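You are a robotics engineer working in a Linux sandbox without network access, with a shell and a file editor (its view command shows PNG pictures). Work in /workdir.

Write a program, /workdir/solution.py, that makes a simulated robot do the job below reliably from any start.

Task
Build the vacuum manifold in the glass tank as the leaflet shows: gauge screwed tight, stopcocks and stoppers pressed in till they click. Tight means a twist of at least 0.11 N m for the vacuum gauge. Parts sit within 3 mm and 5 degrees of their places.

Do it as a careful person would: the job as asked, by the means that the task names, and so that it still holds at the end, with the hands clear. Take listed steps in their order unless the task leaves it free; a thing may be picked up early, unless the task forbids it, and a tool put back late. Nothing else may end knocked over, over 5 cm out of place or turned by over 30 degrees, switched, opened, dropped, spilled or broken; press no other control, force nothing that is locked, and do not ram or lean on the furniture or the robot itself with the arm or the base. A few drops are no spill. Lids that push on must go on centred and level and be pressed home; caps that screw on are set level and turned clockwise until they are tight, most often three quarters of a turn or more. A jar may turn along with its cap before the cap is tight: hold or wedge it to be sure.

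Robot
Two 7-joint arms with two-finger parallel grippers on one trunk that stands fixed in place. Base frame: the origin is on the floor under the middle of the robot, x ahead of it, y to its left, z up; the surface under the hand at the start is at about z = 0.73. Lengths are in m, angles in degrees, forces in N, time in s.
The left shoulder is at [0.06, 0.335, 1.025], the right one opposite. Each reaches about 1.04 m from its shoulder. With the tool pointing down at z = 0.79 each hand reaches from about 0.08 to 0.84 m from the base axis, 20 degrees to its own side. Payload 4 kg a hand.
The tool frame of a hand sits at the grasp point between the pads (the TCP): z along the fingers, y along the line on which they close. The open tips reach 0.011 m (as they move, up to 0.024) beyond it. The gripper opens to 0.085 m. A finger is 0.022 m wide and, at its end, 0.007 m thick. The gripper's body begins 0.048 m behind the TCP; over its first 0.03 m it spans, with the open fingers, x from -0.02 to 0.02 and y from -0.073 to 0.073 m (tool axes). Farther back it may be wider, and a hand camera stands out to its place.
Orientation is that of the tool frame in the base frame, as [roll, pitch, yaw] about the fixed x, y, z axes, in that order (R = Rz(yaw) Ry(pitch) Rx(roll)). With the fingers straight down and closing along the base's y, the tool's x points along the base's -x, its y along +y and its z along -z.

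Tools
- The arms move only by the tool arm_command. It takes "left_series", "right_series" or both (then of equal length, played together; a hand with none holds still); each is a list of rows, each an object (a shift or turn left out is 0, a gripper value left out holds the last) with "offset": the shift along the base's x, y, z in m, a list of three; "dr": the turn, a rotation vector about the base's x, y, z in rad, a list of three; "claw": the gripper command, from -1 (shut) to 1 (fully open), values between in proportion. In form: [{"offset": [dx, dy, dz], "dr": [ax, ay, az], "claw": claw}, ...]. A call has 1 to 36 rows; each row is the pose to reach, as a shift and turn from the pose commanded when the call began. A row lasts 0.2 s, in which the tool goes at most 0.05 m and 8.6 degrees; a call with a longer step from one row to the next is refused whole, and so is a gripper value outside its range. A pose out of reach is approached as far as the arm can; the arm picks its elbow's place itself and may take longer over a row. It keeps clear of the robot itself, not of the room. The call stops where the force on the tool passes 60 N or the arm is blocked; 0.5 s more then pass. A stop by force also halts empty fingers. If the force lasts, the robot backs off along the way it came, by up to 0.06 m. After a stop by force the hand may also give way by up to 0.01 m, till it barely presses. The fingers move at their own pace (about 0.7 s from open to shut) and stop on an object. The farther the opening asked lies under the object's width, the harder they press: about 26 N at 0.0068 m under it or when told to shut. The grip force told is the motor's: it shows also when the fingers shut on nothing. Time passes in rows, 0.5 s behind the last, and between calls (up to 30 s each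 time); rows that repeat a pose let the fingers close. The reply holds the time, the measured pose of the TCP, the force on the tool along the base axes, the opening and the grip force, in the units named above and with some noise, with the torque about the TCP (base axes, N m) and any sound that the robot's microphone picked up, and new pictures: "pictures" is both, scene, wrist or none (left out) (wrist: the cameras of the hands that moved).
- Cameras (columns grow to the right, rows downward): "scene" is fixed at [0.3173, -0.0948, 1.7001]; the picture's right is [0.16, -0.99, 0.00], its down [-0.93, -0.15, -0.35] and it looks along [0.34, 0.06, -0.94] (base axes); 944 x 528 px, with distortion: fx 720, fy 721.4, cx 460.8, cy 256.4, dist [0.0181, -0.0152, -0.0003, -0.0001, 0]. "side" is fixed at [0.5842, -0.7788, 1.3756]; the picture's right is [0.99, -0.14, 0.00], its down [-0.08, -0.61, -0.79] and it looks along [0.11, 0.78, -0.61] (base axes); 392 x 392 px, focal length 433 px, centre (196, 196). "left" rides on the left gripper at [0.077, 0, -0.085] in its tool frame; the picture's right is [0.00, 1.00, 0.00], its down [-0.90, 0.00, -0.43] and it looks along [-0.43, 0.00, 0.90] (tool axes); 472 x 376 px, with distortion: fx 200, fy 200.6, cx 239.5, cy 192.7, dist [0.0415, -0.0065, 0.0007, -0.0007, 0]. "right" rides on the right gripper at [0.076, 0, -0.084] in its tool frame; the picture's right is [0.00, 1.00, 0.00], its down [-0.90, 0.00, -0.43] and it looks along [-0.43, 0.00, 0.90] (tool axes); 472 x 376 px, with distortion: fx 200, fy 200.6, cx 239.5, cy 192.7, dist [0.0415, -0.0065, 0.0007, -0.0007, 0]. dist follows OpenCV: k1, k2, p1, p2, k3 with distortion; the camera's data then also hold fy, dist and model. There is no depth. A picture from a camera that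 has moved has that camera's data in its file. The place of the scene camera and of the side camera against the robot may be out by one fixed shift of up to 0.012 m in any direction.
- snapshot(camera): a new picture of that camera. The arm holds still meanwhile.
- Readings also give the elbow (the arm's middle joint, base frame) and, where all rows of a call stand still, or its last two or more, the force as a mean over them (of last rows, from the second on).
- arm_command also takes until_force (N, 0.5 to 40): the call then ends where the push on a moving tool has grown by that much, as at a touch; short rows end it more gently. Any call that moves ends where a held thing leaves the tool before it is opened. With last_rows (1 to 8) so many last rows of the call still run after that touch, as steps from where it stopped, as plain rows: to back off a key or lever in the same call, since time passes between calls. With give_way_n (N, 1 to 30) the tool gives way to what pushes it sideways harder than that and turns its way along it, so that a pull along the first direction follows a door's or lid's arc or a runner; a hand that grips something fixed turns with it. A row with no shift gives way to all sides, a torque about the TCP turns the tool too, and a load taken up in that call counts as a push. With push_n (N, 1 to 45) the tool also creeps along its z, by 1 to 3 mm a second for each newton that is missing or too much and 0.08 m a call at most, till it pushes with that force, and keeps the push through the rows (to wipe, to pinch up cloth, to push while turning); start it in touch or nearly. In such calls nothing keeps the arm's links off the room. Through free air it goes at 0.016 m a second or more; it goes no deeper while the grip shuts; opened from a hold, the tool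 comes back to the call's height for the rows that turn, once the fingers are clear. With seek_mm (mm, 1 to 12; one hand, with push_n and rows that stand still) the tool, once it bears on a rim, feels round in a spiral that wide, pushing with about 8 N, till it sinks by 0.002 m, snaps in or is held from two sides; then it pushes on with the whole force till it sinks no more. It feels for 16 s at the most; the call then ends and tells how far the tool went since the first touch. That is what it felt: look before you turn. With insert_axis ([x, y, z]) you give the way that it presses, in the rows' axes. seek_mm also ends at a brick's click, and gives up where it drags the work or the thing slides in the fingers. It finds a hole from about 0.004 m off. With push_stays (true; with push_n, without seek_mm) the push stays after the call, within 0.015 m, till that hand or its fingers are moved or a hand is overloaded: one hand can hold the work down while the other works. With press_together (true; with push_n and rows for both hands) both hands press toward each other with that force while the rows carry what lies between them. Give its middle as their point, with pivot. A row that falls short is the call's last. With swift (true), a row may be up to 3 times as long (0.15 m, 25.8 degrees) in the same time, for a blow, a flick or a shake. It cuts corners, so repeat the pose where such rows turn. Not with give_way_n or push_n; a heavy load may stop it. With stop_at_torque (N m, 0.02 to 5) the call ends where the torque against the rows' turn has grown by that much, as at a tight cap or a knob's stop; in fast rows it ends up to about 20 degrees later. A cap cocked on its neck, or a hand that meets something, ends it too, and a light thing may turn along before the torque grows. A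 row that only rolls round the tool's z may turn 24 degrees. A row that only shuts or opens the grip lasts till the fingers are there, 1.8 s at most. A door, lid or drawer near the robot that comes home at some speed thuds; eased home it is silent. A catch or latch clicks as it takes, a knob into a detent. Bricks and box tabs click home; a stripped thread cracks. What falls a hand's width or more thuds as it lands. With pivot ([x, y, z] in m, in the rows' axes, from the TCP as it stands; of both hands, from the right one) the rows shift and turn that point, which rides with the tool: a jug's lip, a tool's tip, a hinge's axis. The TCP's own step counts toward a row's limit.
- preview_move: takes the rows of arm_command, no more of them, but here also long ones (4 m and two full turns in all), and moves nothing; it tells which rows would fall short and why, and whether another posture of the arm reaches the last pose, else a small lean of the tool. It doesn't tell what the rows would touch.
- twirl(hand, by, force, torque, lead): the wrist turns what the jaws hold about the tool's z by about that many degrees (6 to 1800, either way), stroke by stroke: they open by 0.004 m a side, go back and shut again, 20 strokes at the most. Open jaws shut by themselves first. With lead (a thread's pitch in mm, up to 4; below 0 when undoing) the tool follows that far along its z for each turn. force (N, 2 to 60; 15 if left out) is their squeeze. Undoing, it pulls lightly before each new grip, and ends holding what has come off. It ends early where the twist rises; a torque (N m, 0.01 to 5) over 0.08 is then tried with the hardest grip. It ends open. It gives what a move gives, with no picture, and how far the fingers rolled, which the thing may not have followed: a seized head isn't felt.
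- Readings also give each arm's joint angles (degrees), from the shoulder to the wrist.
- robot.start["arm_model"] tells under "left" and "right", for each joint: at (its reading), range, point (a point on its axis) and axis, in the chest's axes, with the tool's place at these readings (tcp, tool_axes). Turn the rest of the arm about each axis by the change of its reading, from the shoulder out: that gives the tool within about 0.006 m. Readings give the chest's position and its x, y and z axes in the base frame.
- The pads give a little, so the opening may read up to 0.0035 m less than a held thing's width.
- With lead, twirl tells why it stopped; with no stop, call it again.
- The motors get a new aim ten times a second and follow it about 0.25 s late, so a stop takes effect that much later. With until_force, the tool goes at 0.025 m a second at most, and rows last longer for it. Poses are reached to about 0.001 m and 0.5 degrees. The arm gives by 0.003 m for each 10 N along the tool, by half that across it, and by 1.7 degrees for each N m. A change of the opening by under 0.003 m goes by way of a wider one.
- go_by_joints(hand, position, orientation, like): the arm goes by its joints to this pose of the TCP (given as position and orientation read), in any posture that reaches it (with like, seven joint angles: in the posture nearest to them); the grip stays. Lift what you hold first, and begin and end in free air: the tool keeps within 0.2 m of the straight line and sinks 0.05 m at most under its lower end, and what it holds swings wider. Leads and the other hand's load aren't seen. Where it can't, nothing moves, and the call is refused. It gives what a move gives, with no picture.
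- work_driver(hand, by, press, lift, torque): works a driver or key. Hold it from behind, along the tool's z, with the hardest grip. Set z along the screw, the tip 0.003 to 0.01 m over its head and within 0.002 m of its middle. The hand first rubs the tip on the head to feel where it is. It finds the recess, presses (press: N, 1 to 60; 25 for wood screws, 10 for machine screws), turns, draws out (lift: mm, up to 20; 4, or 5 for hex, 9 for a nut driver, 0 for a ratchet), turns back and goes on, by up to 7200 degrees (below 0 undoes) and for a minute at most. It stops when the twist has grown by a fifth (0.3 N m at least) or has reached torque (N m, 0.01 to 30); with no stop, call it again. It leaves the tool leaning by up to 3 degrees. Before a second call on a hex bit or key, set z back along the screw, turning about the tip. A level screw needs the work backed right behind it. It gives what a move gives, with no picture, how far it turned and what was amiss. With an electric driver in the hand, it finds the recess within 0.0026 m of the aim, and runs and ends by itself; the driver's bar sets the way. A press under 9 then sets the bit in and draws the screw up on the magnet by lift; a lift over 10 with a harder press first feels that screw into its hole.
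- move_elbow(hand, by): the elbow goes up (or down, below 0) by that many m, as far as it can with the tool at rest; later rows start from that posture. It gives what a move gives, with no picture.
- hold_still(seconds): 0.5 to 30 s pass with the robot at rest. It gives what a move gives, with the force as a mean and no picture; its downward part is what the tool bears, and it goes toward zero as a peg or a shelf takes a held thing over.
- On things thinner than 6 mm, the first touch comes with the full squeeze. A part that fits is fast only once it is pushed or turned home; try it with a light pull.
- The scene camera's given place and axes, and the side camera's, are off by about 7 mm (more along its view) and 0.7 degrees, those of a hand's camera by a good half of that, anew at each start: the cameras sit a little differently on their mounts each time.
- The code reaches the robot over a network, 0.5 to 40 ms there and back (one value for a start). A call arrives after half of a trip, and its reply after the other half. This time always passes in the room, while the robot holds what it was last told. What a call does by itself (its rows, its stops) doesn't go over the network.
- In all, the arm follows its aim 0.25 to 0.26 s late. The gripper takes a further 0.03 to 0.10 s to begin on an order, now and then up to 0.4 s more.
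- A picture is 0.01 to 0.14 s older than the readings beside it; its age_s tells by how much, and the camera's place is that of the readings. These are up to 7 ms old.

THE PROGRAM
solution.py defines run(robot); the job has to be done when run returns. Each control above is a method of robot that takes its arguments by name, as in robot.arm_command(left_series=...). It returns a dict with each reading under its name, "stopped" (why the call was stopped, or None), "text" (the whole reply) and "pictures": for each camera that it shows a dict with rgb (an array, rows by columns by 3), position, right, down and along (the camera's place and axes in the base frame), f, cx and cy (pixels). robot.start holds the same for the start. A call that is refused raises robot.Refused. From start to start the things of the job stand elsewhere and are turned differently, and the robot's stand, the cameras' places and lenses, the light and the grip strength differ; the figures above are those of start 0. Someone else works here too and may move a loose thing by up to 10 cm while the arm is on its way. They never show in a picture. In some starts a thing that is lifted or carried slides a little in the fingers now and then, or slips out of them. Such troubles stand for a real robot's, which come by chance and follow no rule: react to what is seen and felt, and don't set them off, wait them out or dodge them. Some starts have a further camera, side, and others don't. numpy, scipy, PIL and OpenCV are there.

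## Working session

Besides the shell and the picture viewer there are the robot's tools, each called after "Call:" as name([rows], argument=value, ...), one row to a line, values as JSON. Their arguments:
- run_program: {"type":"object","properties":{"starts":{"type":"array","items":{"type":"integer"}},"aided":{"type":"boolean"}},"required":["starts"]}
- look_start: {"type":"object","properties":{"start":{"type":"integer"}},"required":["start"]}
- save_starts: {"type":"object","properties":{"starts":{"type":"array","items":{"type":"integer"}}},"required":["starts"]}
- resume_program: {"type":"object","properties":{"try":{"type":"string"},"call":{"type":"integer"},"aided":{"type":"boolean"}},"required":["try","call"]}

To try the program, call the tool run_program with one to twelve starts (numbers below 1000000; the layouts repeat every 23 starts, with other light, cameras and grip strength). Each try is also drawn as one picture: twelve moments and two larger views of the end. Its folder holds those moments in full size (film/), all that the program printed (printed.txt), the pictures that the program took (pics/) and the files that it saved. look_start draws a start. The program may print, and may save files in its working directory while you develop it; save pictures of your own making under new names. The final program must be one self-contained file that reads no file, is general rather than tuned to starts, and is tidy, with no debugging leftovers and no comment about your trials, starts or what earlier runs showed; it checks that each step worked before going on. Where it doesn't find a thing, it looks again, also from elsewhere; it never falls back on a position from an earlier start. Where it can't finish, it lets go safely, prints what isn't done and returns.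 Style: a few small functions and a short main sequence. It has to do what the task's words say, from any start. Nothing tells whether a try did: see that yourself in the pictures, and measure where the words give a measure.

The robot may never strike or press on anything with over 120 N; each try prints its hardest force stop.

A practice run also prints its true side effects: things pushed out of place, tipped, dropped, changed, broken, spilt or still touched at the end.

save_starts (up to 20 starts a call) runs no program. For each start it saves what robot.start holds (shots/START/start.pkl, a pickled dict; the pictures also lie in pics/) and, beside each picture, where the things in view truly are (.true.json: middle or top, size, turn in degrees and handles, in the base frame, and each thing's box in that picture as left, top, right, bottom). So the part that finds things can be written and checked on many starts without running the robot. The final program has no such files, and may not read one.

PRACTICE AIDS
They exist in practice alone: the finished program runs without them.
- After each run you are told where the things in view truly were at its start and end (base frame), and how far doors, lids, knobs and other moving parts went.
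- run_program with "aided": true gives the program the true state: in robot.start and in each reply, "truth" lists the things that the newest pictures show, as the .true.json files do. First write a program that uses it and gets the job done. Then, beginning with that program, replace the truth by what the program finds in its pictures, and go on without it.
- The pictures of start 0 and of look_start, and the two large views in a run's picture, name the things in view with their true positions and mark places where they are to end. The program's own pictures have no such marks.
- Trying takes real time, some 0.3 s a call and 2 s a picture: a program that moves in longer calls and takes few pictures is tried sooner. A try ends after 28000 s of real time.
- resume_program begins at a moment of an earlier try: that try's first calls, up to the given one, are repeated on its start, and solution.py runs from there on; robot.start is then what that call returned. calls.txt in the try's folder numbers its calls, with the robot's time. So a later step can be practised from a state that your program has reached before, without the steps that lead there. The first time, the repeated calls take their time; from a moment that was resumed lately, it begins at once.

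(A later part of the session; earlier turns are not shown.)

```bash
cd /workdir; cat src/c_view.py src/d_find.py
```

```text
# ---------------------------------------------------------------- pictures

def camera_pose(picture):
    axes = np.column_stack([picture[k] for k in ('right', 'down', 'along')])
    return frame(np.array(picture['position']) * 1000, Rotation.from_matrix(axes).as_matrix())


class View:
    """A picture from a hand's camera with the lens's distortion taken out. The camera is said to ride in its
    socket on the tool; mount is the shift and turn by which it sits otherwise."""

    def __init__(self, hand, picture, tool, opening, socket, mount):
        lens = np.array([[picture['f'], 0, picture['cx'] - 0.5],
                         [0, picture.get('fy', picture['f']), picture['cy'] - 0.5], [0, 0, 1]])
        size = picture['rgb'].shape[1::-1]
        maps = cv2.initUndistortRectifyMap(lens, np.array(picture.get('dist', [0] * 5), float), None, lens, size,
                                           cv2.CV_32FC1)
        self.rgb = cv2.remap(picture['rgb'], *maps, cv2.INTER_CUBIC, borderMode=cv2.BORDER_REPLICATE)
        self.valid = (maps[0] > 1) & (maps[0] < size[0] - 2) & (maps[1] > 1) & (maps[1] < size[1] - 2)
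        self.hand, self.lens, self.smooth = hand, lens, cv2.GaussianBlur(np.float32(self.rgb), (0, 0), 0.5)
        self.given, self.tool = tool @ socket, tool
        self.remount(mount)
        self.valid &= ~self.fingers(tool, opening)

    def fingers(self, tool, opening):
        """The pixels that the hand itself may cover."""
        tip, half = fingertip(opening), opening / 2
        pad = [(11, half, tip), (11, half + 8, tip), (-11, half, tip), (11, half, tip - 38), (11, half + 14, tip - 25)]
        links = [(12, half + 1, tip - 36), (14, half + 24, tip - 28), (14, 80, -48), (14, 80, -80), (20, 9, -62)]
        palm = [(20, 0, -48), (20, 40, -48), (20, 40, -80), (20, 0, -80)]
        mask = np.zeros(self.valid.shape, np.uint8)
        for corners, side in itertools.product((pad, links, palm), (-1, 1)):
            pixels = self.pixels(apply(tool, np.multiply(corners, [1, side, 1])))
            cv2.fillConvexPoly(mask, cv2.convexHull(np.int32(pixels)), 1)
        return cv2.dilate(mask, np.ones((5, 5))) > 0

    def remount(self, mount):
        self.mount, self.pose = mount, self.given @ frame(mount[:3], turn(mount[3:]))
        self.eye, self.on_hand = self.pose[:3, 3], inv(self.tool) @ self.pose

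    def in_hand(self):
        """The same view in the frame of the tool."""
        view = copy.copy(self)
        view.pose, view.eye = self.on_hand, self.on_hand[:3, 3]
        return view

    def shows(self, points, things):
        return self.sees(self.pixels(points)) & ~hidden(self.eye, points, things)

    def pixels(self, points, pose=None):
        seen = local(self.pose if pose is None else pose, points) @ self.lens.T
        return seen[..., :2] / np.maximum(seen[..., 2:], 1)

    def bearings(self, pixels):
        return unit(np.c_[pixels, np.ones(len(pixels))] @ inv(self.lens).T)

    def rays(self, pixels):
        return self.bearings(pixels) @ self.pose[:3, :3].T

    def sees(self, pixels):
        column, row = np.moveaxis(np.rint(np.clip(pixels, 0, np.array(self.valid.shape[::-1]) - 1)).astype(int), -1, 0)
        return self.valid[row, column]

    def worth(self, points, distance, pose=None):
        """How well the camera, here or at the given poses, sees each point: 1 from within that distance."""
        far = norm(local(self.pose if pose is None else pose, points))
        return self.sees(self.pixels(points, pose)) * np.minimum(distance / far, 1) ** 3


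def sample(image, pixels):
    rows = np.float32(pixels).reshape(len(pixels), -1, 2)
    return cv2.remap(image, rows, None, cv2.INTER_LINEAR).reshape(pixels.shape[:-1] + image.shape[2:])


def find_edges(view, thing, things, reach):
    """For the thing's visible edge points: the point, the way in space in which a shift of 1 mm moves it by
    the most pixels across its edge, how many pixels off the picture has that edge, and how strong it is."""
    points, along = thing.shape.outline(local(thing.pose, view.eye))
    points, along = apply(thing.pose, points), along @ thing.pose[:3, :3].T
    keep = view.shows(points, [thing] + [t for t in things if t is not thing])
    points, along = points[keep], along[keep]
    if not len(points):
        return np.zeros((0, 8))
    pixels = view.pixels(points)
    across = unit(view.pixels(points + along * 0.1) - pixels)[:, ::-1] * [1, -1]
    gain = np.sum((view.pixels(points[:, None] + np.eye(3) * 0.1) - pixels[:, None]) * across[:, None], -1) * 10
    steps = np.arange(-reach - 1, reach + 1.1, 0.5)
    profile = sample(view.smooth, pixels[:, None] + across[:, None] * steps[:, None])
    slope, steps = norm(profile[:, 2:] - profile[:, :-2]), steps[1:-1]
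    before, here, after = slope[:, :-2], slope[:, 1:-1], slope[:, 2:]
    peaks = here * (here >= before) * (here > after)
    best = np.arange(len(points)), np.argmax(peaks * np.exp(-(steps[1:-1] / reach) ** 2), 1)
    between = (after - before)[best] / np.maximum((2 * here - before - after)[best], 1e-3) / 4
    return np.c_[points, gain, steps[1:-1][best[1]] + np.clip(between, -0.3, 0.3), peaks[best]]


def slopes_of(rows, about):
    """How many pixels each edge point moves for a shift along, and a turn about, x, y and z."""
    return np.c_[rows[:, 3:6], np.radians(np.cross(rows[:, :3] - about, rows[:, 3:6]))]


def best_step(slopes, rows, reach, moved=0):
    """The step that best closes the offsets of the edges, strays aside, and how well each edge then agrees."""
    off, strength, step = rows[:, 6], np.minimum(rows[:, 7] / 20, 1), np.zeros(slopes.shape[1])
    for width in (reach, reach / 2, reach / 3):
        weights = strength ** 2 / (1 + ((off - slopes @ step) / width) ** 2) ** 2
        step = np.linalg.solve(slopes.T * weights @ slopes + np.eye(len(step)), slopes.T @ (weights * off) - moved)
    return step, strength * (np.abs(off - slopes @ step) < 0.8)


def fit(thing, views, things, slack, reaches=(4, 3, 2, 1.5), pads=None):
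    """Move the thing, by the motions in slack, till its edges lie on those of the pictures. Returns the share
    of its edges that the pictures show: if it is large or held between pads, the lesser of two directions'."""
    about, moved = thing.middle if pads is None else pads, 0
    for reach in reaches:
        rows = np.concatenate([find_edges(view, thing, things, reach) for view in views])
        if len(rows) < 12:
            return 0
        step, agreement = best_step(slopes_of(rows, about) @ slack.T, rows, reach, moved)
        shift, turning = np.split(step @ slack, 2)
        thing.pose, moved, about = shifted(turned(thing.pose, turning, about), shift), moved + step, about + shift
    if thing.shape.small and pads is None:
        return agreement.mean()
    across = (unit(rows[:, 3:6]) @ (views[0] if thing.shape.small else thing).pose[:3, :2]) ** 2
    return min((agreement @ across + 5 * agreement.mean()) / (across.sum(0) + 5))


def best_fit(thing, starts, views, things, pads=None):
    """A copy of the thing, fitted from the best of these pairs of a pose and a slack; a far move counts against one."""
    options = [Thing(thing.kind, pose) for pose, _ in starts]
    for option, (_, slack) in zip(options, starts):
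        option.score = fit(option, views, things, slack, pads=pads)
        option.score -= np.interp(norm(option.skin - thing.skin).max(), (1.5, 6, 40), (0, 0.08, 0.25))
    return max(options, key=lambda option: option.score)


def nearest_views(views, point, things, count):
    return sorted((v for v in views if v.shows(point[None], things)[0]), key=lambda v: norm(v.eye - point))[:count]


def refine(views, things):
    """Fit the places of the things and the mounts of the cameras, all at once, to the views."""
    usual, slacks = np.array([2, 2, 2, 0.2, 0.2, 0.2]), [slack_of(thing) for thing in things]
    cuts = np.cumsum([6, 6] + [len(slack) for slack in slacks])
    for reach in (3, 2, 1.5, 1.5):
        rows, slopes = [], []
        for i, thing in enumerate(things):
            for view in nearest_views(views, thing.middle, [t for t in things if t is not thing], 10):
                rows.append(find_edges(view, thing, things, reach))
                slopes.append(np.zeros((len(rows[-1]), cuts[-1])))
                parts, axes = np.split(slopes[-1], cuts, 1), np.kron(np.eye(2), view.pose[:3, :3])
                parts[list(HANDS).index(view.hand)][:] = -slopes_of(rows[-1], view.eye) @ axes * usual
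                parts[2 + i][:] = slopes_of(rows[-1], thing.middle) @ slacks[i].T
        steps = np.split(best_step(np.concatenate(slopes), np.concatenate(rows), reach)[0], cuts)
        for view in views:
            view.remount(view.mount + steps[list(HANDS).index(view.hand)] * usual)
        for thing, slack, step in zip(things, slacks, steps[2:]):
            thing.pose = shifted(turned(thing.pose, (step @ slack)[3:], thing.middle), (step @ slack)[:3])


def matches(views):
    """Features that two views share: the views' numbers, the two bearings and how exact they are."""
    sift = cv2.SIFT_create(contrastThreshold=0.015, enable_precise_upscale=True)
    found = [sift.detectAndCompute(cv2.cvtColor(v.rgb, cv2.COLOR_RGB2GRAY), np.uint8(v.valid)) for v in views]
    rows = []
    for i, j in itertools.combinations(range(len(views)), 2):
        for best, second in cv2.BFMatcher().knnMatch(found[i][1], found[j][1], k=2):
            if best.distance < 0.75 * second.distance:
                a, b = found[i][0][best.queryIdx], found[j][0][best.trainIdx]
                rows.append((i, j, *views[i].bearings([a.pt])[0], *views[j].bearings([b.pt])[0],
                             norm([1.4, a.size / 4, b.size / 4]) / views[i].lens[0, 0]))
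    rows = np.array(rows)
    return rows[:, 0].astype(int), rows[:, 1].astype(int), rows[:, 2:5], rows[:, 5:8], rows[:, 8]


def calibrate(views):
    """Work out how each camera truly sits on its hand. Returns the places of the features that tell it."""
    i, j, a, b, blur = matches(views)

    def rays(mounts):
        for view in views:
            view.remount(dict(zip(HANDS, mounts.reshape(2, 6)))[view.hand])
        poses = np.array([view.pose for view in views])
        return (poses[i, :3, 3], poses[j, :3, 3] - poses[i, :3, 3],
                np.einsum('nij,nj->ni', poses[i, :3, :3], a), np.einsum('nij,nj->ni', poses[j, :3, :3], b))

    def misses(mounts):
        _, base, one, two = rays(mounts)
        first, second = np.cross(unit(base), one), np.cross(unit(base), two)
        return np.sum(first * two, 1) / np.sqrt(np.sum(first ** 2 + second ** 2, 1) / 2 + 1e-9) / blur

    mounts, usual = np.zeros(12), np.tile([6, 6, 6, 0.6, 0.6, 0.6], 2)
    for gate in (15, 3, 0.8):
        good = np.abs(misses(mounts)) < gate
        mounts = least_squares(lambda m: np.r_[misses(m)[good], 0.2 * m / usual], mounts, loss='cauchy',
                               f_scale=gate / 4, x_scale=usual).x
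    eye, base, one, two = rays(mounts)
    normal = np.cross(one, two)
    far = np.sum(np.cross(base, two) * normal, 1) / np.maximum(norm(normal) ** 2, 1e-9)
    return (eye + one * far[:, None])[good & (far > 50) & (norm(normal) > 0.15)]


# ---------------------------------------------------------------- finding things

HUES = {'orange': (5, 7, 0.7), 'yellow': (19, 8, 0.6), 'green': (112, 30, 0.3), 'purple': (-119, 25, 0.3),
        'red': (-24, 14, 0.35), 'blue': (180, 20, 0.55), 'brass': (13, 10, 0.55)}
CLASSES = ('dark', 'white', 'grey', 'navy', *HUES, 'table', 'tube')
CELL = 3


def tones(rgb):
    """Lightness, yellowness and greenness, on a log scale."""
    red, green, blue = np.moveaxis(np.log(rgb + 4), -1, 0)
    return np.stack([(red + green + blue) / 3, red - blue, green - (red + blue) / 2], -1)


def table_tone(samples, guess):
    for _ in range(3):
        alike = (np.abs(samples - guess) < [0.5, 0.07, 0.04]).all(-1)
        guess = np.median(samples[alike], 0) if alike.sum() > 200 else guess
    return guess


def usual_table_tone(views):
    """The table is the yellowest of the large surfaces in front of the robot."""
    ground = lattice(spread(400, 850, 6), spread(-300, 350, 6), [TABLE])
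    samples = np.concatenate([tones(sample(v.smooth, v.pixels(ground)[v.sees(v.pixels(ground))])) for v in views])
    return table_tone(samples, np.median(samples[samples[:, 1] > np.percentile(samples[:, 1], 65)], 0))


def classify(view, usual):
    """For each pixel, how well it suits each of CLASSES."""
    tone = tones(view.smooth)
    light, yellow, green = np.moveaxis(tone - np.float32(table_tone(tone[view.valid][::5], usual)), -1, 0)
    strength, hue = np.hypot(yellow + 0.13, green + 0.04), np.degrees(np.arctan2(green + 0.04, yellow + 0.13))
    plain = ramp(strength, 0.45, 0.3)
    layers = [plain * ramp(np.clip(-1.5 * yellow, 0, 0.3) - light, 0.42, 0.62),
              plain * ramp(light - yellow, 0.25, 0.42),
              plain * ramp(yellow, -0.06, -0.14) * ramp(np.abs(light), 0.5, 0.3),
              ramp(yellow, -0.14, -0.24) * ramp(light, -0.05, -0.2) * ramp(strength, 0.8, 0.6)]
    for middle, width, least in HUES.values():
        layers.append(ramp(strength, least * 0.6, least) * ramp(np.abs((hue - middle + 180) % 360 - 180), width * 1.5, width * 0.7))
    layers.append(ramp(np.abs(yellow - 0.03), 0.13, 0.08) * ramp(np.abs(green), 0.06, 0.04) * ramp(light, -0.7, -0.5))
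    layers.append(np.maximum(layers[1], layers[2]))
    view.classes = np.uint8(np.stack(layers, -1) * 255)


def backdrop(view, things):
    """For each pixel, the height at which its ray meets one of the things (infinite on the hand), and its
    classes of colour, of which those that this thing explains count for little."""
    rows, columns = view.valid.shape
    rays = view.rays(lattice(np.arange(0.5, rows, 2), np.arange(0.5, columns, 2))[:, ::-1])
    far, explained = np.full(len(rays), 1e4), np.zeros((len(rays), len(CLASSES)), np.uint8)
    for thing in things:
        near = np.flatnonzero(norm(np.cross(rays, thing.middle - view.eye)) < thing.shape.radius)
        for solid, hit in zip(thing.shape.opaque, thing.hits(view.eye, rays[near], thing.shape.opaque)):
            first = near[hit < far[near]]
            far[first] = hit[hit < far[near]]
            explained[first] = np.isin(CLASSES, (*CLASSES[:4], 'tube') if thing.kind == 'leaflet' else solid.colour)
        points = local(thing.pose, view.eye + rays[near] * far[near, None])
        for hole in thing.shape.holes:
            explained[near[norm(points - hole[:3]) < hole[3] / 2 + 1], CLASSES.index('dark')] = 1
    heights = np.float32(np.where(far < 1e4, view.eye[2] + rays[:, 2] * far, 0))
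    heights, explained = (cv2.resize(cv2.dilate(a.reshape((rows + 1) // 2, (columns + 1) // 2, -1), np.ones((2, 2))),
                                     (columns, rows), interpolation=cv2.INTER_NEAREST) for a in (heights, explained))
    return np.where(view.valid, heights, 1e4), np.minimum(view.classes, 255 - 165 * explained)


class Search:
    """Looks for things in a set of views, round the given points and among the things known (the leaflet first)."""

    def __init__(self, views, points, known):
        self.views, self.known = views, known
        xs, ys = (np.arange(low - 45, high + 45, CELL) for low, high in zip(points.min(0)[:2], points.max(0)))
        self.ground = lattice(xs, ys, [0]).reshape(len(xs), -1, 3)
        self.backdrops, self.levels = {view: backdrop(view, known) for view in views}, {}

    def likely(self, points):
        """Parts are seldom beside the table."""
        return 1 - 0.2 * ramp(np.abs(local(table_frame(self.known[0]), points)[..., 0]), TABLE_HALF + 5, TABLE_HALF + 30)

    def votes(self, z):
        """For each cell at this height, the share of the views that show each class there."""
        if z not in self.levels:
            total = count = 0
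            for view, (heights, classes) in self.backdrops.items():
                pixels = np.float32(view.pixels(self.ground + Z * z))
                seen = cv2.remap(np.float32(heights < z + 1), pixels, None, cv2.INTER_NEAREST)
                total, count = total + cv2.remap(classes, pixels, None, cv2.INTER_NEAREST) * seen[..., None], count + seen
            self.levels[z] = np.float16(total / 255 / np.maximum(count, min(2.5, len(self.views)))[..., None])
        return self.levels[z]

    def likeness(self, kind, poses, views):
        """For each pose: the share of the shape's surface that the views show in its colour, and that area."""
        shape, poses = SHAPES[kind], np.array(poses)
        points = np.einsum('mij,kj->mki', poses[:, :3, :3], shape.patches) + poses[:, None, :3, 3]
        normals = np.einsum('mij,kj->mki', poses[:, :3, :3], shape.patch_normals)
        colours = np.array([CLASSES.index(c) for c in shape.patch_colours])
        weights = np.where(np.isin(shape.patch_colours, ('white', 'grey', 'navy')), normals[..., 2] > 0.3, 1.0)
        weights *= np.where(shape.patch_colours == 'tube', 0.3, np.where(shape.patch_colours == 'red', 3, 1))
        good = area = 0
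        for view in views:
            pixels = np.rint(np.clip(view.pixels(points), 0, np.array(view.valid.shape[::-1]) - 1)).astype(int)
            row, column = pixels[..., 1], pixels[..., 0]
            facing = shape.facing[np.argmax(local(poses, view.eye) @ DIRECTIONS.T, 1)] * weights
            heights, classes = self.backdrops[view]
            facing *= heights[row, column] < points[..., 2] + 1
            good, area = good + np.sum(facing * classes[row, column, colours], 1) / 255, area + facing.sum(1)
        return good / (area + 1), area

    def judge(self, kind, pose, views, reaches):
        """The thing fitted to the views from this pose on, with a score from 0 to 1."""
        thing = Thing(kind, pose)
        edges = fit(thing, views, self.known, slack_of(thing), reaches)
        like = self.likeness(kind, [thing.pose], views)[0][0]
        thing.score = edges * ramp(like, 0.05, 0.55) * (1 - 0.1 * (tilt(pose) > 1)) * self.likely(thing.middle)
        return thing

    def large_candidates(self, kind):
        """Match the outline of the top face, at every turn, with the votes for its colour."""
        solid = SHAPES[kind].solids[0]
        top = solid.middle[2] + solid.half[2]
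        votes = np.float32(self.votes(TABLE + top)[..., CLASSES.index(solid.colour)])
        span = np.arange(-44, 45) * CELL
        best, turns = np.full(votes.shape, -1.0), np.zeros(votes.shape)
        for angle in range(0, 180, 3):
            points = lattice(span, span, [top - 1]) @ turn(Z * angle)
            away = np.min([distance_to(s, points) for s in SHAPES[kind].opaque], 0).reshape(len(span), -1)
            inside, around = away < 0, (away > 1) & (away < 12)
            match = cv2.filter2D(votes, -1, np.float32(inside / inside.sum() - around / around.sum()),
                                 borderType=cv2.BORDER_CONSTANT)
            turns[match > best], best = angle, np.maximum(best, match)
        for cell in summits(best, 15, 0.2, 3):
            place = self.ground[cell] + Z * TABLE
            views = nearest_views(self.views, place + Z * top, self.known, 8)
            for flip in (0, 180) if kind == 'parts stand' else (0,):
                if views:
                    yield self.judge(kind, frame(place, turn(Z * (turns[cell] + flip))), views, (8, 5, 3, 2, 1.5))

    def blobs(self, colour, width):
        heights = TABLE + np.arange(7, 140, 7)
        votes = np.float32([self.votes(z)[..., CLASSES.index(colour)] for z in heights])
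        blur = np.array([0.5, width / CELL / 3.5, width / CELL / 3.5])
        contrast = ndimage.gaussian_filter(votes, blur) - 0.7 * ndimage.gaussian_filter(votes, blur * [1, 2.5, 2.5])
        cells = summits(contrast * self.likely(self.ground) ** 3, (5, 5, 5), 0.1, 60)
        return [self.ground[cell[1:]] + Z * heights[cell[0]] for cell in cells]

    def guesses(self, kind):
        """Poses in which the part rests with one of its marks on a blob of that colour, blob by blob."""
        resting = np.array(resting_poses(kind))
        for colour, mark, width in MARKS[kind]:
            options = []
            for blob in self.blobs(colour, width):
                floor = TABLE if kind == 'tube' else support(blob, self.known)
                poses = shifted(resting, (blob - apply(resting, mark)) * [1, 1, 0] + Z * floor)
                options.append(poses[np.abs(apply(poses, mark)[:, 2] - blob[2]) < 14 + width / 4])
            yield from [poses for poses in options if len(poses)][:20]

    def small_candidates(self, kind):
        groups = [(stand.pose @ pose[None], 4 * (kind != 'tube')) for stand in self.known for pose in homes(stand, kind)]
        for poses, doubt in groups + [(poses, 6) for poses in self.guesses(kind)]:
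            views = nearest_views(self.views, apply(poses[0], SHAPES[kind].middle * 1.5), self.known, 6)
            order = self.ranked(kind, poses, views) if views else poses[:0]
            for pose in [*order[tilt(order) < 1][:1], *order[tilt(order) > 1][:4]]:
                pose = self.ranked(kind, shifted(pose, lattice(*[spread(-doubt, doubt, 2)] * 2, [0])), views)[0]
                pose = self.ranked(kind, pose @ spins(kind), views)[0]
                if self.likeness(kind, [pose], views)[0][0] > 0.4:
                    thing = self.judge(kind, pose, views, (3, 2, 1.5))
                    yield thing
                    if thing.score > 0.8:
                        break

    def ranked(self, kind, poses, views):
        share, area = self.likeness(kind, poses, views)
        return poses[np.argsort((0.4 - share) * area)]

    def find(self, wanted):
        """The best of the candidates for the wanted kinds (a list with repeats) that leave room for each other."""
        wanted, found = list(wanted), []
        candidates = [thing for kind in dict.fromkeys(wanted)
                      for thing in (self.small_candidates if SHAPES[kind].small else self.large_candidates)(kind)]
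        for thing in sorted(candidates, key=lambda t: -t.score):
            if thing.score > 0.4 and thing.kind in wanted and not any(overlap(thing, t) for t in self.known + found):
                wanted.remove(thing.kind)
                follow_lever(thing, nearest_views(self.views, thing.middle, self.known, 4), self.known, slack_of(thing))
                found.append(thing)
        return found


def faces_back(tank, views):
    """Whether the white lettering, which marks the tank's front, is on the side of +y rather than of -y."""
    def lettering(side):
        strips = [apply(tank.pose, lattice(spread(-half, half, 2), side * spread(35, 43, 1), [4])) for half in (38, 100)]
        middle, whole = (np.array([tones(sample(v.smooth, v.pixels(strip)))[:, 0] for v in views]) for strip in strips)
        return np.median(middle.mean(1) - np.median(whole, 1))

    views = [view for view in views if view.sees(view.pixels(tank.skin)).mean() > 0.8] or views
    return lettering(1) > lettering(-1)


def summits(values, size, least, count):
    cells = np.argwhere((values == ndimage.maximum_filter(values, size)) & (values > least))
    return sorted(map(tuple, cells), key=lambda cell: -values[cell])[:count]


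def lever_match(stopcock, view, things, angles):
    """For each of these turns of a stopcock, by how many pixels the red outweighs the rest where its lever would be."""
    middle = apply(stopcock.pose, Z * 17)
    far = local(view.pose, middle)[2]
    span = np.arange(-16, 17, 0.6) * view.lens[0, 0] / far
    pixels = view.pixels(middle) + lattice(span, span)
    rays = view.rays(pixels)
    red = sample(view.classes, pixels)[:, CLASSES.index('red')] / 255
    worth = (red - 0.35) * view.shows(view.eye + rays * (norm(middle - view.eye) - 12), things) * (span[1] - span[0]) ** 2
    hits = [Thing('stopcock', stopcock.pose @ spin).hits(view.eye, rays, stopcock.shape.solids)
            for spin in frame(axes=turn(np.outer(angles, Z)))]
    return np.array([worth @ (lever < np.min(body, 0)) for *body, lever in hits])


def follow_lever(thing, views, things, slack, pads=None):
    """Turn a stopcock about its axis to where the views show its lever, and note whether they do so clearly."""
    if thing.kind == 'stopcock':
        angles = np.arange(-72, 73, 4)
        match = sum(lever_match(thing, view, things, angles) for view in views) - np.abs(angles) / 20
        best = angles[np.argmax(match)]
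        thing.exact = match.max() > max(match[np.abs(angles - best) > 15].max(), 0) + 8
        if thing.exact:
            thing.pose = thing.pose @ frame(axes=turn(Z * best))
            thing.score = max(thing.score, fit(thing, views, things, slack, (2, 1.5, 1.5), pads))
```

```bash
cd /workdir; cat src/f_arm.py src/g_look.py
```

```text
# ---------------------------------------------------------------- moving an arm

UPPER_ARM, FOREARM, WRIST, REACH = 421, 314.5, 310, 718
PARKING, PARKED_JOINTS = (390, 570, 1005), (-25, 16, 0, 95, 0, 68)
DOWN = np.diag([-1, 1, -1])


class Trouble(Exception):
    """A step did not work, and these things may no longer be where they were."""

    def __init__(self, message, *doubted):
        super().__init__(message)
        self.doubted = doubted


def attitude(spin, lean):
    """The tool's axes: fingers down, spun about the vertical, then leaning by a level vector of degrees."""
    return turn(np.cross(lean, Z)) @ turn(np.multiply.outer(spin, Z)) @ DOWN


def paced(poses, step, angle=8):
    """Poses along the way through these, at most a step and an angle apart; the first is left out."""
    shift, turning = gap(poses[:-1], poses[1:])
    times = np.r_[0, np.cumsum(np.maximum(norm(shift) / step, norm(turning) / angle) + 1e-6)]
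    ticks = spread(0, times[-1], 1)[1:]
    return frame(np.transpose([np.interp(ticks, times, poses[:, i, 3]) for i in range(3)]),
                 Slerp(times, Rotation.from_matrix(poses[:, :3, :3]))(ticks).as_matrix())


class Arm:
    def __init__(self, robot, hand):
        self.robot, self.hand, self.side = robot, hand, HANDS[hand]
        self.shoulder = np.array(robot.start['chest position']) * 1000 + [60, 335 * self.side, 0]
        self.camera, self.tone, self.load, self.hold, self.parked, self.clicks = None, None, None, None, False, 0
        self.read(robot.start)
        self.socket = inv(self.pose) @ camera_pose(robot.start['pictures'][hand])

    def read(self, reply):
        """Take in a reply. The load, if there is one, moves with the hand, as hold tells."""
        place, angles, opening, self.force, self.torque, self.joints = (
            np.array(reply[f'{self.hand}_{name}'])
            for name in ('position', 'orientation', 'grip_width', 'ft_force', 'wrist_torque', 'joint angles'))
        self.pose = frame(place * 1000, Rotation.from_euler('xyz', angles, degrees=True).as_matrix())
        self.opening, self.stopped = opening * 1000, reply['stopped']
        heard = ' '.join(re.findall(r'heard:.*', reply['text']))
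        self.clicks += heard.count('snap') - heard.count('pop')
        if self.load:
            self.load.pose = self.pose @ self.hold

    def picture(self):
        picture = self.robot.snapshot(camera=self.hand)['pictures'][self.hand]
        mount = self.camera.mount if self.camera else np.zeros(6)
        return View(self.hand, picture, self.pose, self.opening, self.socket, mount)

    def view(self):
        view = self.picture()
        classify(view, self.tone)
        return view

    def watch_load(self, view):
        """Follow the load if it has slid or tipped in the fingers."""
        held, views = Thing(self.load.kind, self.hold), [view.in_hand()]
        pads, up, long = Z * (fingertip(self.opening) - 6), self.pose[2, :3], not held.shape.small
        spin = self.hold[:3, 2] * (5 if held.kind == 'stopcock' else 0.2 * long)
        tight, loose = (motions([X * (0.3 + long), Y * 0.15, up * slide], [Y, spin]) for slide in (0.3, 1.5))
        seen = kept = best_fit(held, [(self.hold, tight)], views, [], pads)
        follow_lever(kept, views, [], tight, pads)
        if kept.score < 0.5:
            slid = best_fit(held, [(shifted(turned(self.hold, Y * tip, pads), -up * drop), loose) for drop, tip in
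                                   lattice((0, 3, 6, 9, 12), (0, -5, 5, -10, 10, -17, 17, -25, 25))], views, [], pads)
            follow_lever(slid, views, [], tight, pads)
            seen = slid if slid.score > max(kept.score + 0.25, 0.55) else kept
        log('   hold', held.kind, round(kept.score, 2), *(['slid', round(slid.score, 2), round(norm(slid.skin - held.skin).max(), 1), 'TAKEN' * (seen is slid)] if kept.score < 0.5 else []), 'change', *gap(self.hold, seen.pose), 'was', tdiff(self.load), 'is', tdiff(Thing(held.kind, self.pose @ seen.pose)))
        if seen.score > 0.35 and (seen is not kept or held.kind not in ('tube', 'rack')):
            self.hold, self.load.pose = seen.pose, self.pose @ seen.pose

    def body(self):
        return Thing('hand', self.pose, hand_shape(round(self.opening)))

    def outline(self):
        """Points on the hand and its load, in the tool's frame."""
        skin = hand_shape(round(self.opening)).skin
        return np.r_[skin, apply(self.hold, self.load.shape.skin[::3])] if self.load else skin

    def posture(self, poses, about=160):
        """The way from shoulder to wrist, the lean, and the twist of the wrist away from the arm's bearing."""
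        span = poses[..., :3, 3] - WRIST * poses[..., :3, 2] - self.shoulder
        lean = unit(poses[..., :3, 2] * [1, 1, 0]) * (180 - tilt(poses))[..., None]
        spin = np.degrees(np.arctan2(-poses[..., 1, 0] - poses[..., 0, 1], poses[..., 1, 1] - poses[..., 0, 0]))
        return span, lean, (self.side * (spin - bearing(span)) - about + 180) % 360 + about - 180

    def stance(self, place, lean, twist):
        span = place - WRIST * attitude(0, lean)[..., 2] - self.shoulder
        return frame(place, attitude(bearing(span) + self.side * twist, lean))

    def strain(self, poses):
        """How near the poses are to the arm's limits: 0 is easy, beyond 1 is out of reach."""
        span, _, twist = self.posture(poses)
        far, along = norm(span), poses[..., :3, 2]
        slope = np.arcsin(span[..., 2] / far) - np.arccos(np.clip(
            (far ** 2 + FOREARM ** 2 - UPPER_ARM ** 2) / (2 * far * FOREARM), -1, 1))
        bend = np.degrees(slope - np.arctan2(along[..., 2], np.sum(along * heading(bearing(span)), -1)))
        return np.max([0 * far, 1 + (far - REACH) / 60, (400 - far) / 80, (bend - 97) / 13, (30 - bend) / 20,
                       (np.abs(twist - 160) - 125) / 25, (-self.side * span[..., 1] - 400) / 130], 0)

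    def drawn_in(self, poses, least):
        """The poses moved toward the shoulder by so much, or by more where they are out of reach."""
        span = self.posture(poses)[0]
        excess = norm(span[:, :2]) - np.sqrt(np.maximum(REACH ** 2 - span[:, 2] ** 2, 300 ** 2))
        return shifted(poses, -heading(bearing(span)) * np.maximum(excess, least)[:, None])

    def shaft(self, pose, start, end):
        """Poses straight above this one from one height to another, drawn in where they are out of reach."""
        return self.drawn_in(shifted(pose, np.outer(spread(start, end, 15), Z)), 0)

    def route(self, goal, relief, start=None):
        """Poses that lead the hand and its load up, over all that is in the way, and down to the goal."""
        ends, outline = np.array([self.pose if start is None else start, goal]), self.outline()
        about = np.clip(165 - self.joints[6], 90, 250) if start is None else 160
        span, lean, twist = self.posture(ends, np.array([about, 160]))
        spin = bearing(span) + self.side * twist
        effort = max(norm(gap(*ends)[0]) / 15, (np.ptp(spin) + norm(lean[1] - lean[0])) / 6, 1)
        shares = np.c_[spread(1, 0, 1 / effort), spread(0, 1, 1 / effort)]
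        poses = frame(shares @ ends[:, :3, 3], attitude(shares @ spin, shares @ lean))
        for _ in range(15):
            rise = np.maximum(relief.depth(apply(poses, outline)) + 15, 0)
            heights = poses[:, 2, 3] + ndimage.maximum_filter1d(rise * (rise < 380), 3)
            poses[:, 2, 3] = np.minimum(np.maximum.accumulate(heights), np.maximum.accumulate(heights[::-1])[::-1])
            poses = self.drawn_in(poses, 15 * ndimage.maximum_filter1d(rise >= 380, 5))
            if rise.max() < 1:
                break
        up, down = poses[[0, -1], 2, 3] - ends[:, 2, 3]
        return np.concatenate([self.shaft(ends[0], 0, up)[1:], poses, self.shaft(goal, down, 0)[:-1], [goal]])

    def rows(self, poses):
        rows, last = [], 0 * Z
        for shift, turning in zip(*gap(self.pose, np.array(poses))):
            last = min(turning, turning - 360 * unit(turning), key=lambda option: norm(option - last))
            rows.append({'offset': list(shift / 1000), 'dr': list(np.radians(last))})
        return rows

    def manages(self, poses):
        """Whether the arm can go through these poses from where it is."""
        some = poses[np.unique(np.int_(np.linspace(0, len(poses) - 1, 36)))]
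        try:
            return 'every row is in reach' in self.robot.preview_move(**{f'{self.hand}_series': self.rows(some)})['text']
        except self.robot.Refused:
            return False

    def command(self, poses, opening=None, **options):
        rows = self.rows(poses)
        if opening is not None:
            rows[0]['claw'] = opening / 42.5 - 1
        self.parked = False
        reply = self.robot.arm_command(**{f'{self.hand}_series': rows}, **options)
        self.read(reply)
        if 'out of reach' in reply['text'] and norm(np.array(gap(self.pose, poses[-1]))).max() > 4:
            self.stopped = 'out of reach'
        if self.load and self.opening < GRIPS[self.load.kind].width - 4:
            lost, self.load = self.load, None
            raise Trouble(f'the {lost.kind} slipped out of the fingers', lost)

    def follow(self, poses, step=40, opening=None, **options):
        """Go through the poses; returns whether something stopped the hand."""
        rows = paced(np.array([self.pose, *poses]), step)
        for part in np.array_split(np.r_[rows, rows[-1:]], len(rows) // 33 + 1):
            self.command([*paced(np.array([self.pose, part[0]]), 48, 8.5), *part[1:]], opening, **options)
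            if self.stopped:
                return True
        return False

    def go(self, poses, step=40, opening=None, **options):
        if self.follow(poses, step, opening, **options):
            raise Trouble(f'the {self.hand} hand was stopped on its way')

    def rise(self, height, step=12):
        self.go(self.shaft(self.pose, 0, height)[1:], step)

    def awkward(self):
        """Whether the arm has wound itself into a posture near the ends of its joints."""
        return self.joints[1] < -5 or np.any(np.abs(self.joints[:6]) > (110, 110, 100, 140, 100, 112))

    def tidy_posture(self):
        """Bring the elbow and wrist of a parked arm back to their usual posture."""
        if np.abs(self.joints[1:6] - PARKED_JOINTS[1:]).max() > 50:
            angles = Rotation.from_matrix(self.pose[:3, :3]).as_euler('xyz', degrees=True)
            with contextlib.suppress(self.robot.Refused):
                self.read(self.robot.go_by_joints(hand=self.hand, position=list(self.pose[:3, 3] / 1000),
                                                  orientation=list(angles), like=[*PARKED_JOINTS, self.joints[6]]))

    def settle(self, pose, within=0.6, tries=3):
        """Take out the error that a move has left."""
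        for _ in range(tries):
            shift, turning = gap(self.pose, pose)
            if norm(shift[:2]) < within and abs(shift[2]) < 1.2 and norm(turning) < 0.5 or norm(self.force) > 7:
                break
            self.go([pose], 10)

    def grip(self, opening):
        self.command([self.pose], opening)

# ---------------------------------------------------------------- looking round

OUTLOOKS = [((480, 230, 950), (0, 0, 0), 30), ((560, 40, 930), (20, 0, 0), 45), ((590, 100, 945), (22, -12, 0), 120),
            ((610, 50, 945), (36, 0, 0), 215), ((520, 130, 930), (10, 0, 0), 215), ((560, 100, 940), (20, 15, 0), 290)]
PARTS = ['tank', 'rack', 'gasket', 'cover', 'tube stand', 'parts stand', 'gauge', *CARTRIDGES,
         *['tube', 'stopcock', 'stopper'] * 4]
OVERHEAD = TABLE + 85


class Bench:
    """The two arms, and the things known on the table in front of them, the leaflet first."""

    def __init__(self, robot):
        self.arms = [Arm(robot, hand) for hand in HANDS]
        self.things, self.confirmed, self.blocked, self.wall, self.beside = [], set(), [], TABLE, TABLE

    def the(self, kind):
        return next((thing for thing in self.things if thing.kind == kind), None)

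    def loose(self):
        return [thing for thing in self.things[1:] if not thing.base and all(arm.load is not thing for arm in self.arms)]

    def others(self, *things):
        return [thing for thing in self.things if thing not in things]

    def riders(self, thing):
        """The parts that have been fitted to a thing, and those fitted to them."""
        return [rider for part in self.things if part.base is thing for rider in (part, *self.riders(part))]

    def move(self, thing, pose):
        thing.pose = pose
        for rider in self.riders(thing):
            rider.pose = rider.seat.goal

    def missing(self):
        return list((Counter(PARTS) - Counter(thing.kind for thing in self.things)).elements())

    def relief(self, arm, floor=OVERHEAD):
        """What this arm has to pass over, with room for unknown things up to the floor."""
        hands = [other.body() for other in self.arms if other is not arm]
        return Relief(self.others(arm.load) + hands, np.maximum(self.beside, floor))

    def travel(self, arm, goal, opening=None):
        """Take the hand to the goal; the other hand makes way."""
        self.park(*[other for other in self.arms if other is not arm])
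        if arm.awkward():
            self.park(arm)
        arm.go(arm.route(goal, self.relief(arm)), opening=opening)

    def park(self, arm):
        if not arm.parked:
            goal = arm.stance(np.multiply(PARKING, (1, arm.side, 1)), 0 * Z, np.clip(165 - arm.joints[6], 60, 200))
            arm.follow(arm.route(goal, self.relief(arm)))
            arm.tidy_posture()
            arm.parked = True

    def first_look(self):
        """Views of the table from a few fixed, high poses; they tell how the cameras sit and where the leaflet is."""
        views = []
        for arm in self.arms:
            for place, lean, twist in OUTLOOKS:
                mirror = np.array([1, arm.side, 1])
                self.travel(arm, arm.stance(place * mirror, lean * mirror, twist))
                views.append(arm.picture())
            arm.camera, arm.tone = views[-1], usual_table_tone(views[-len(OUTLOOKS):])
            for view in views[-len(OUTLOOKS):]:
                classify(view, arm.tone)
        self.things = [find_leaflet(views, calibrate(views))]
        self.wall, self.beside = surroundings(self.things[0])
        return views

    def viewpoints(self, arm, aims, distance, relief):
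        """Poses of the hand, clear of everything, from which its camera has one of the aims in the middle."""
        leans = np.r_[[(0, 0)], lattice((22, 45), (-70, -35, 0, 35, 70))]
        aim, lean, twist = lattice(range(len(aims)), range(len(leans)), (30, 80, 130, 180, 230, 290)).T
        lean = heading(bearing(aims[aim] - arm.shoulder) + leans[lean, 1]) * leans[lean, :1]
        sight = apply(arm.camera.on_hand, np.array([0, -0.2, 0.98]) * distance)
        poses = arm.stance(aims[aim], lean, twist) @ frame(-sight)
        rise = relief.depth(apply(poses, arm.outline()[::2])) + 15
        poses = shifted(poses, Z * np.maximum(rise, 0)[:, None])
        return poses[(arm.strain(poses) < 1) & (rise < 120)]

    def next_view(self, arms, points, need, earlier, distance, floor):
        """The arm and the pose whose view best adds to what the earlier ones show of the points."""
        some = np.random.default_rng(len(earlier)).choice(len(points), 10, p=need ** 2 / np.sum(need ** 2))
        aims = np.r_[[need @ points / need.sum()], points[some] if np.ptp(points, axis=0).max() > distance else points[:0]]
        eyes, options = np.array([view.eye for view in earlier] + [1e4 * Z]), []
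        for arm in arms:
            poses = self.viewpoints(arm, aims, distance, self.relief(arm, floor))
            cameras = poses @ arm.camera.on_hand
            fresh = ramp(norm(cameras[:, None, :3, 3] - eyes).min(1), 0, distance / 2)
            shift, turning = gap(arm.pose, poses) if len(poses) else (poses[:, 0], poses[:, 0])
            ease = 1 / (1 + norm(shift) / 2000 + norm(turning) / 700 + arm.strain(poses) / 10 + arm.parked / 4)
            gains = np.minimum(arm.camera.worth(points, distance, cameras) * fresh[:, None], need) * ease[:, None]
            blocks = self.things + [other.body() for other in self.arms if other is not arm and not other.parked]
            options += [(gains[i, ~hidden(cameras[i, :3, 3], points, blocks)].sum(), arm, poses[i])
                        for i in np.argsort(-gains.sum(1))[:30]]
        for gain, arm, pose in sorted(options, key=lambda option: -option[0])[:8]:
            if gain > 0.02 * len(points) and arm.manages(arm.route(pose, self.relief(arm))):
                return arm, pose
        return None, None

    def look_over(self, points, want, distance, floor=OVERHEAD, views=()):
        """Add views, from about this distance, till each point has been seen from as many sides as wanted."""
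        views, arms = list(views), [arm for arm in self.arms if not arm.load]
        for _ in range(24):
            seen = sum(view.worth(points, distance) * ~hidden(view.eye, points, self.things) for view in views)
            need = np.clip(want - seen + np.zeros(len(points)), 0, 1)
            arm, pose = self.next_view(arms, points, need, views, distance, floor) if need.mean() > 0.03 else (None, None)
            if not arm:
                break
            self.travel(arm, pose)
            views.append(arm.view())
        return views

    def find(self, views, points, small, doubted=()):
        """Find the doubted things and the missing ones, either the small or the large, round the points."""
        stale = [thing for thing in doubted if thing.shape.small == small]
        wanted = [kind for kind in self.missing() if SHAPES[kind].small == small] + [thing.kind for thing in stale]
        known = self.others(*[t for thing in doubted if thing.shape.small >= small for t in (thing, *self.riders(thing))])
        for new in Search(views, points, known).find(wanted) if wanted else ():
            old = min((t for t in stale if t.kind == new.kind), key=lambda t: norm(t.middle - new.middle), default=None)
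            if new.kind == 'tank' and (new.pose[:3, 0] @ old.pose[:3, 0] < 0 if old else faces_back(new, views)):
                new.pose = new.pose @ frame(axes=turn(Z * 180))
            log('   found', new.kind, new.middle, round(tilt(new.pose)), round(new.score, 2), old and gap(old.pose, new.pose)[0], tdiff(new))
            if old:
                stale.remove(old)
                self.update(old, new)
            else:
                self.things.append(new)
        self.things = self.others(*[thing for thing in stale if not (thing.seat or self.riders(thing))])

    def update(self, thing, seen):
        """Take in where a thing has been found. A fitted part counts as loose again if it is clearly elsewhere."""
        moved = norm(thing.middle - seen.middle)
        if moved < 3:
            self.confirmed.add(thing)
        if thing.seat and moved > 8 and seen.score > 0.6:
            thing.seat.thing, thing.seat = None, None
        if not thing.seat:
            thing.score = seen.score
            self.move(thing, seen.pose)

    def search(self, points, doubted, want, distance):
        """Look over the points afresh and find there the doubted things and whatever else is missing."""
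        views = self.look_over(points, want, distance)
        for small in (False, True):
            self.find(views, points, small, doubted)

    def inspect(self, thing):
        """Look at a thing from nearby and settle anew what it is and how it lies."""
        self.search(thing.skin[::len(thing.skin) // 40] + Z, [thing], 1.3 if thing.shape.small else 0.8, 180)

    def company(self, thing):
        """The thing and all that may have moved with it: the stand that it is in, and the parts on or near either."""
        stands = [t for t in self.things if t.kind in STANDS and support(thing.middle + Z * 100, [t]) > TABLE]
        return list({thing, *stands, *[t for t in self.loose() for large in (thing, *stands)
                                       if t.shape.small and norm(t.middle - large.middle) < large.shape.radius]})

    def look_for(self, doubted=()):
        """Find things that are no longer where they were, and any other that is missing."""
        for thing in doubted:
            if thing in self.things:
                around = thing.middle * [1, 1, 0] + lattice(spread(-110, 110, 20), spread(-110, 110, 20), [TABLE + 20])
                self.search(around, self.company(thing), 1.7, 220)
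        for distance in (260, 190):
            if self.missing():
                self.search(table_points(self.things[0], 30), [t for t in self.loose() if t.score < 0.5], 2, distance)

    def survey(self):
        views = self.first_look()
        points = table_points(self.things[0], 30)
        views = self.look_over(points, 3, 300, OVERHEAD + 35, views)
        for small in (False, True):
            self.find(views, points, small)
            refine(views, [thing for thing in self.loose() if thing.score > 0.5])
        log('mounts', *[arm.camera.mount for arm in self.arms])
        for thing in self.loose():
            if thing.kind != 'tube' and (thing.score < 0.55 or tilt(thing.pose) > 3):
                self.inspect(thing)
        self.look_for()

    def showing(self, thing, views):
        points, others = apply(thing.pose, thing.shape.edges[::3, 0]), self.others(thing)
        return [view for view in views if view.shows(points, others).mean() > 0.4]

    def refit(self, thing, views):
        """The thing where the views show it, with how clearly they do; not a number if they cannot tell."""
        seen, views = Thing(thing.kind, thing.pose), self.showing(thing, views)
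        seen.score = np.nan
        if views:
            starts = [(shifted(thing.pose, way), slack_of(thing)) for way in (0 * Z, *3.5 * heading(np.arange(0, 360, 60)))]
            seen = best_fit(thing, starts, views, self.others(thing))
        follow_lever(seen, views, self.others(thing), slack_of(seen))
        return seen

    def check(self, arm, place, focus):
        """Take a picture, refit the load and the thing in focus to it, and see that the things round the place
        are still there."""
        view, doubted = arm.view(), []
        if arm.load:
            arm.watch_load(view)
        for thing in self.things[1:]:
            near = thing in self.loose() and thing.kind != 'tube' and norm((thing.middle - place)[:2]) < 110 + thing.shape.radius
            if thing is focus or near:
                seen = self.refit(thing, [view])
                if thing is focus or seen.score < 0.4: log('   seen', '*' * (thing is focus), thing.kind, round(seen.score, 2), 'was', round(thing.score, 2), gap(thing.pose, seen.pose)[0], round(gap(thing.pose, seen.pose)[1][2], 1), tdiff(seen))
                jump = norm(seen.skin - thing.skin).max() * bool(arm.load)
                if seen.score < (0.2 if thing is not focus else 0.65 if jump > 3.5 else 0.35):
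                    doubted += [self.the('tank') if thing.base else thing] * (thing not in self.confirmed)
                    self.confirmed |= {thing} if thing.base else set()
                elif thing is focus and seen.score > 0.75 * (1.5 < jump <= 3.5):
                    self.move(thing, seen.pose)
        if doubted:
            raise Trouble(f'the {doubted[0].kind} was not where it had been', *doubted)
```

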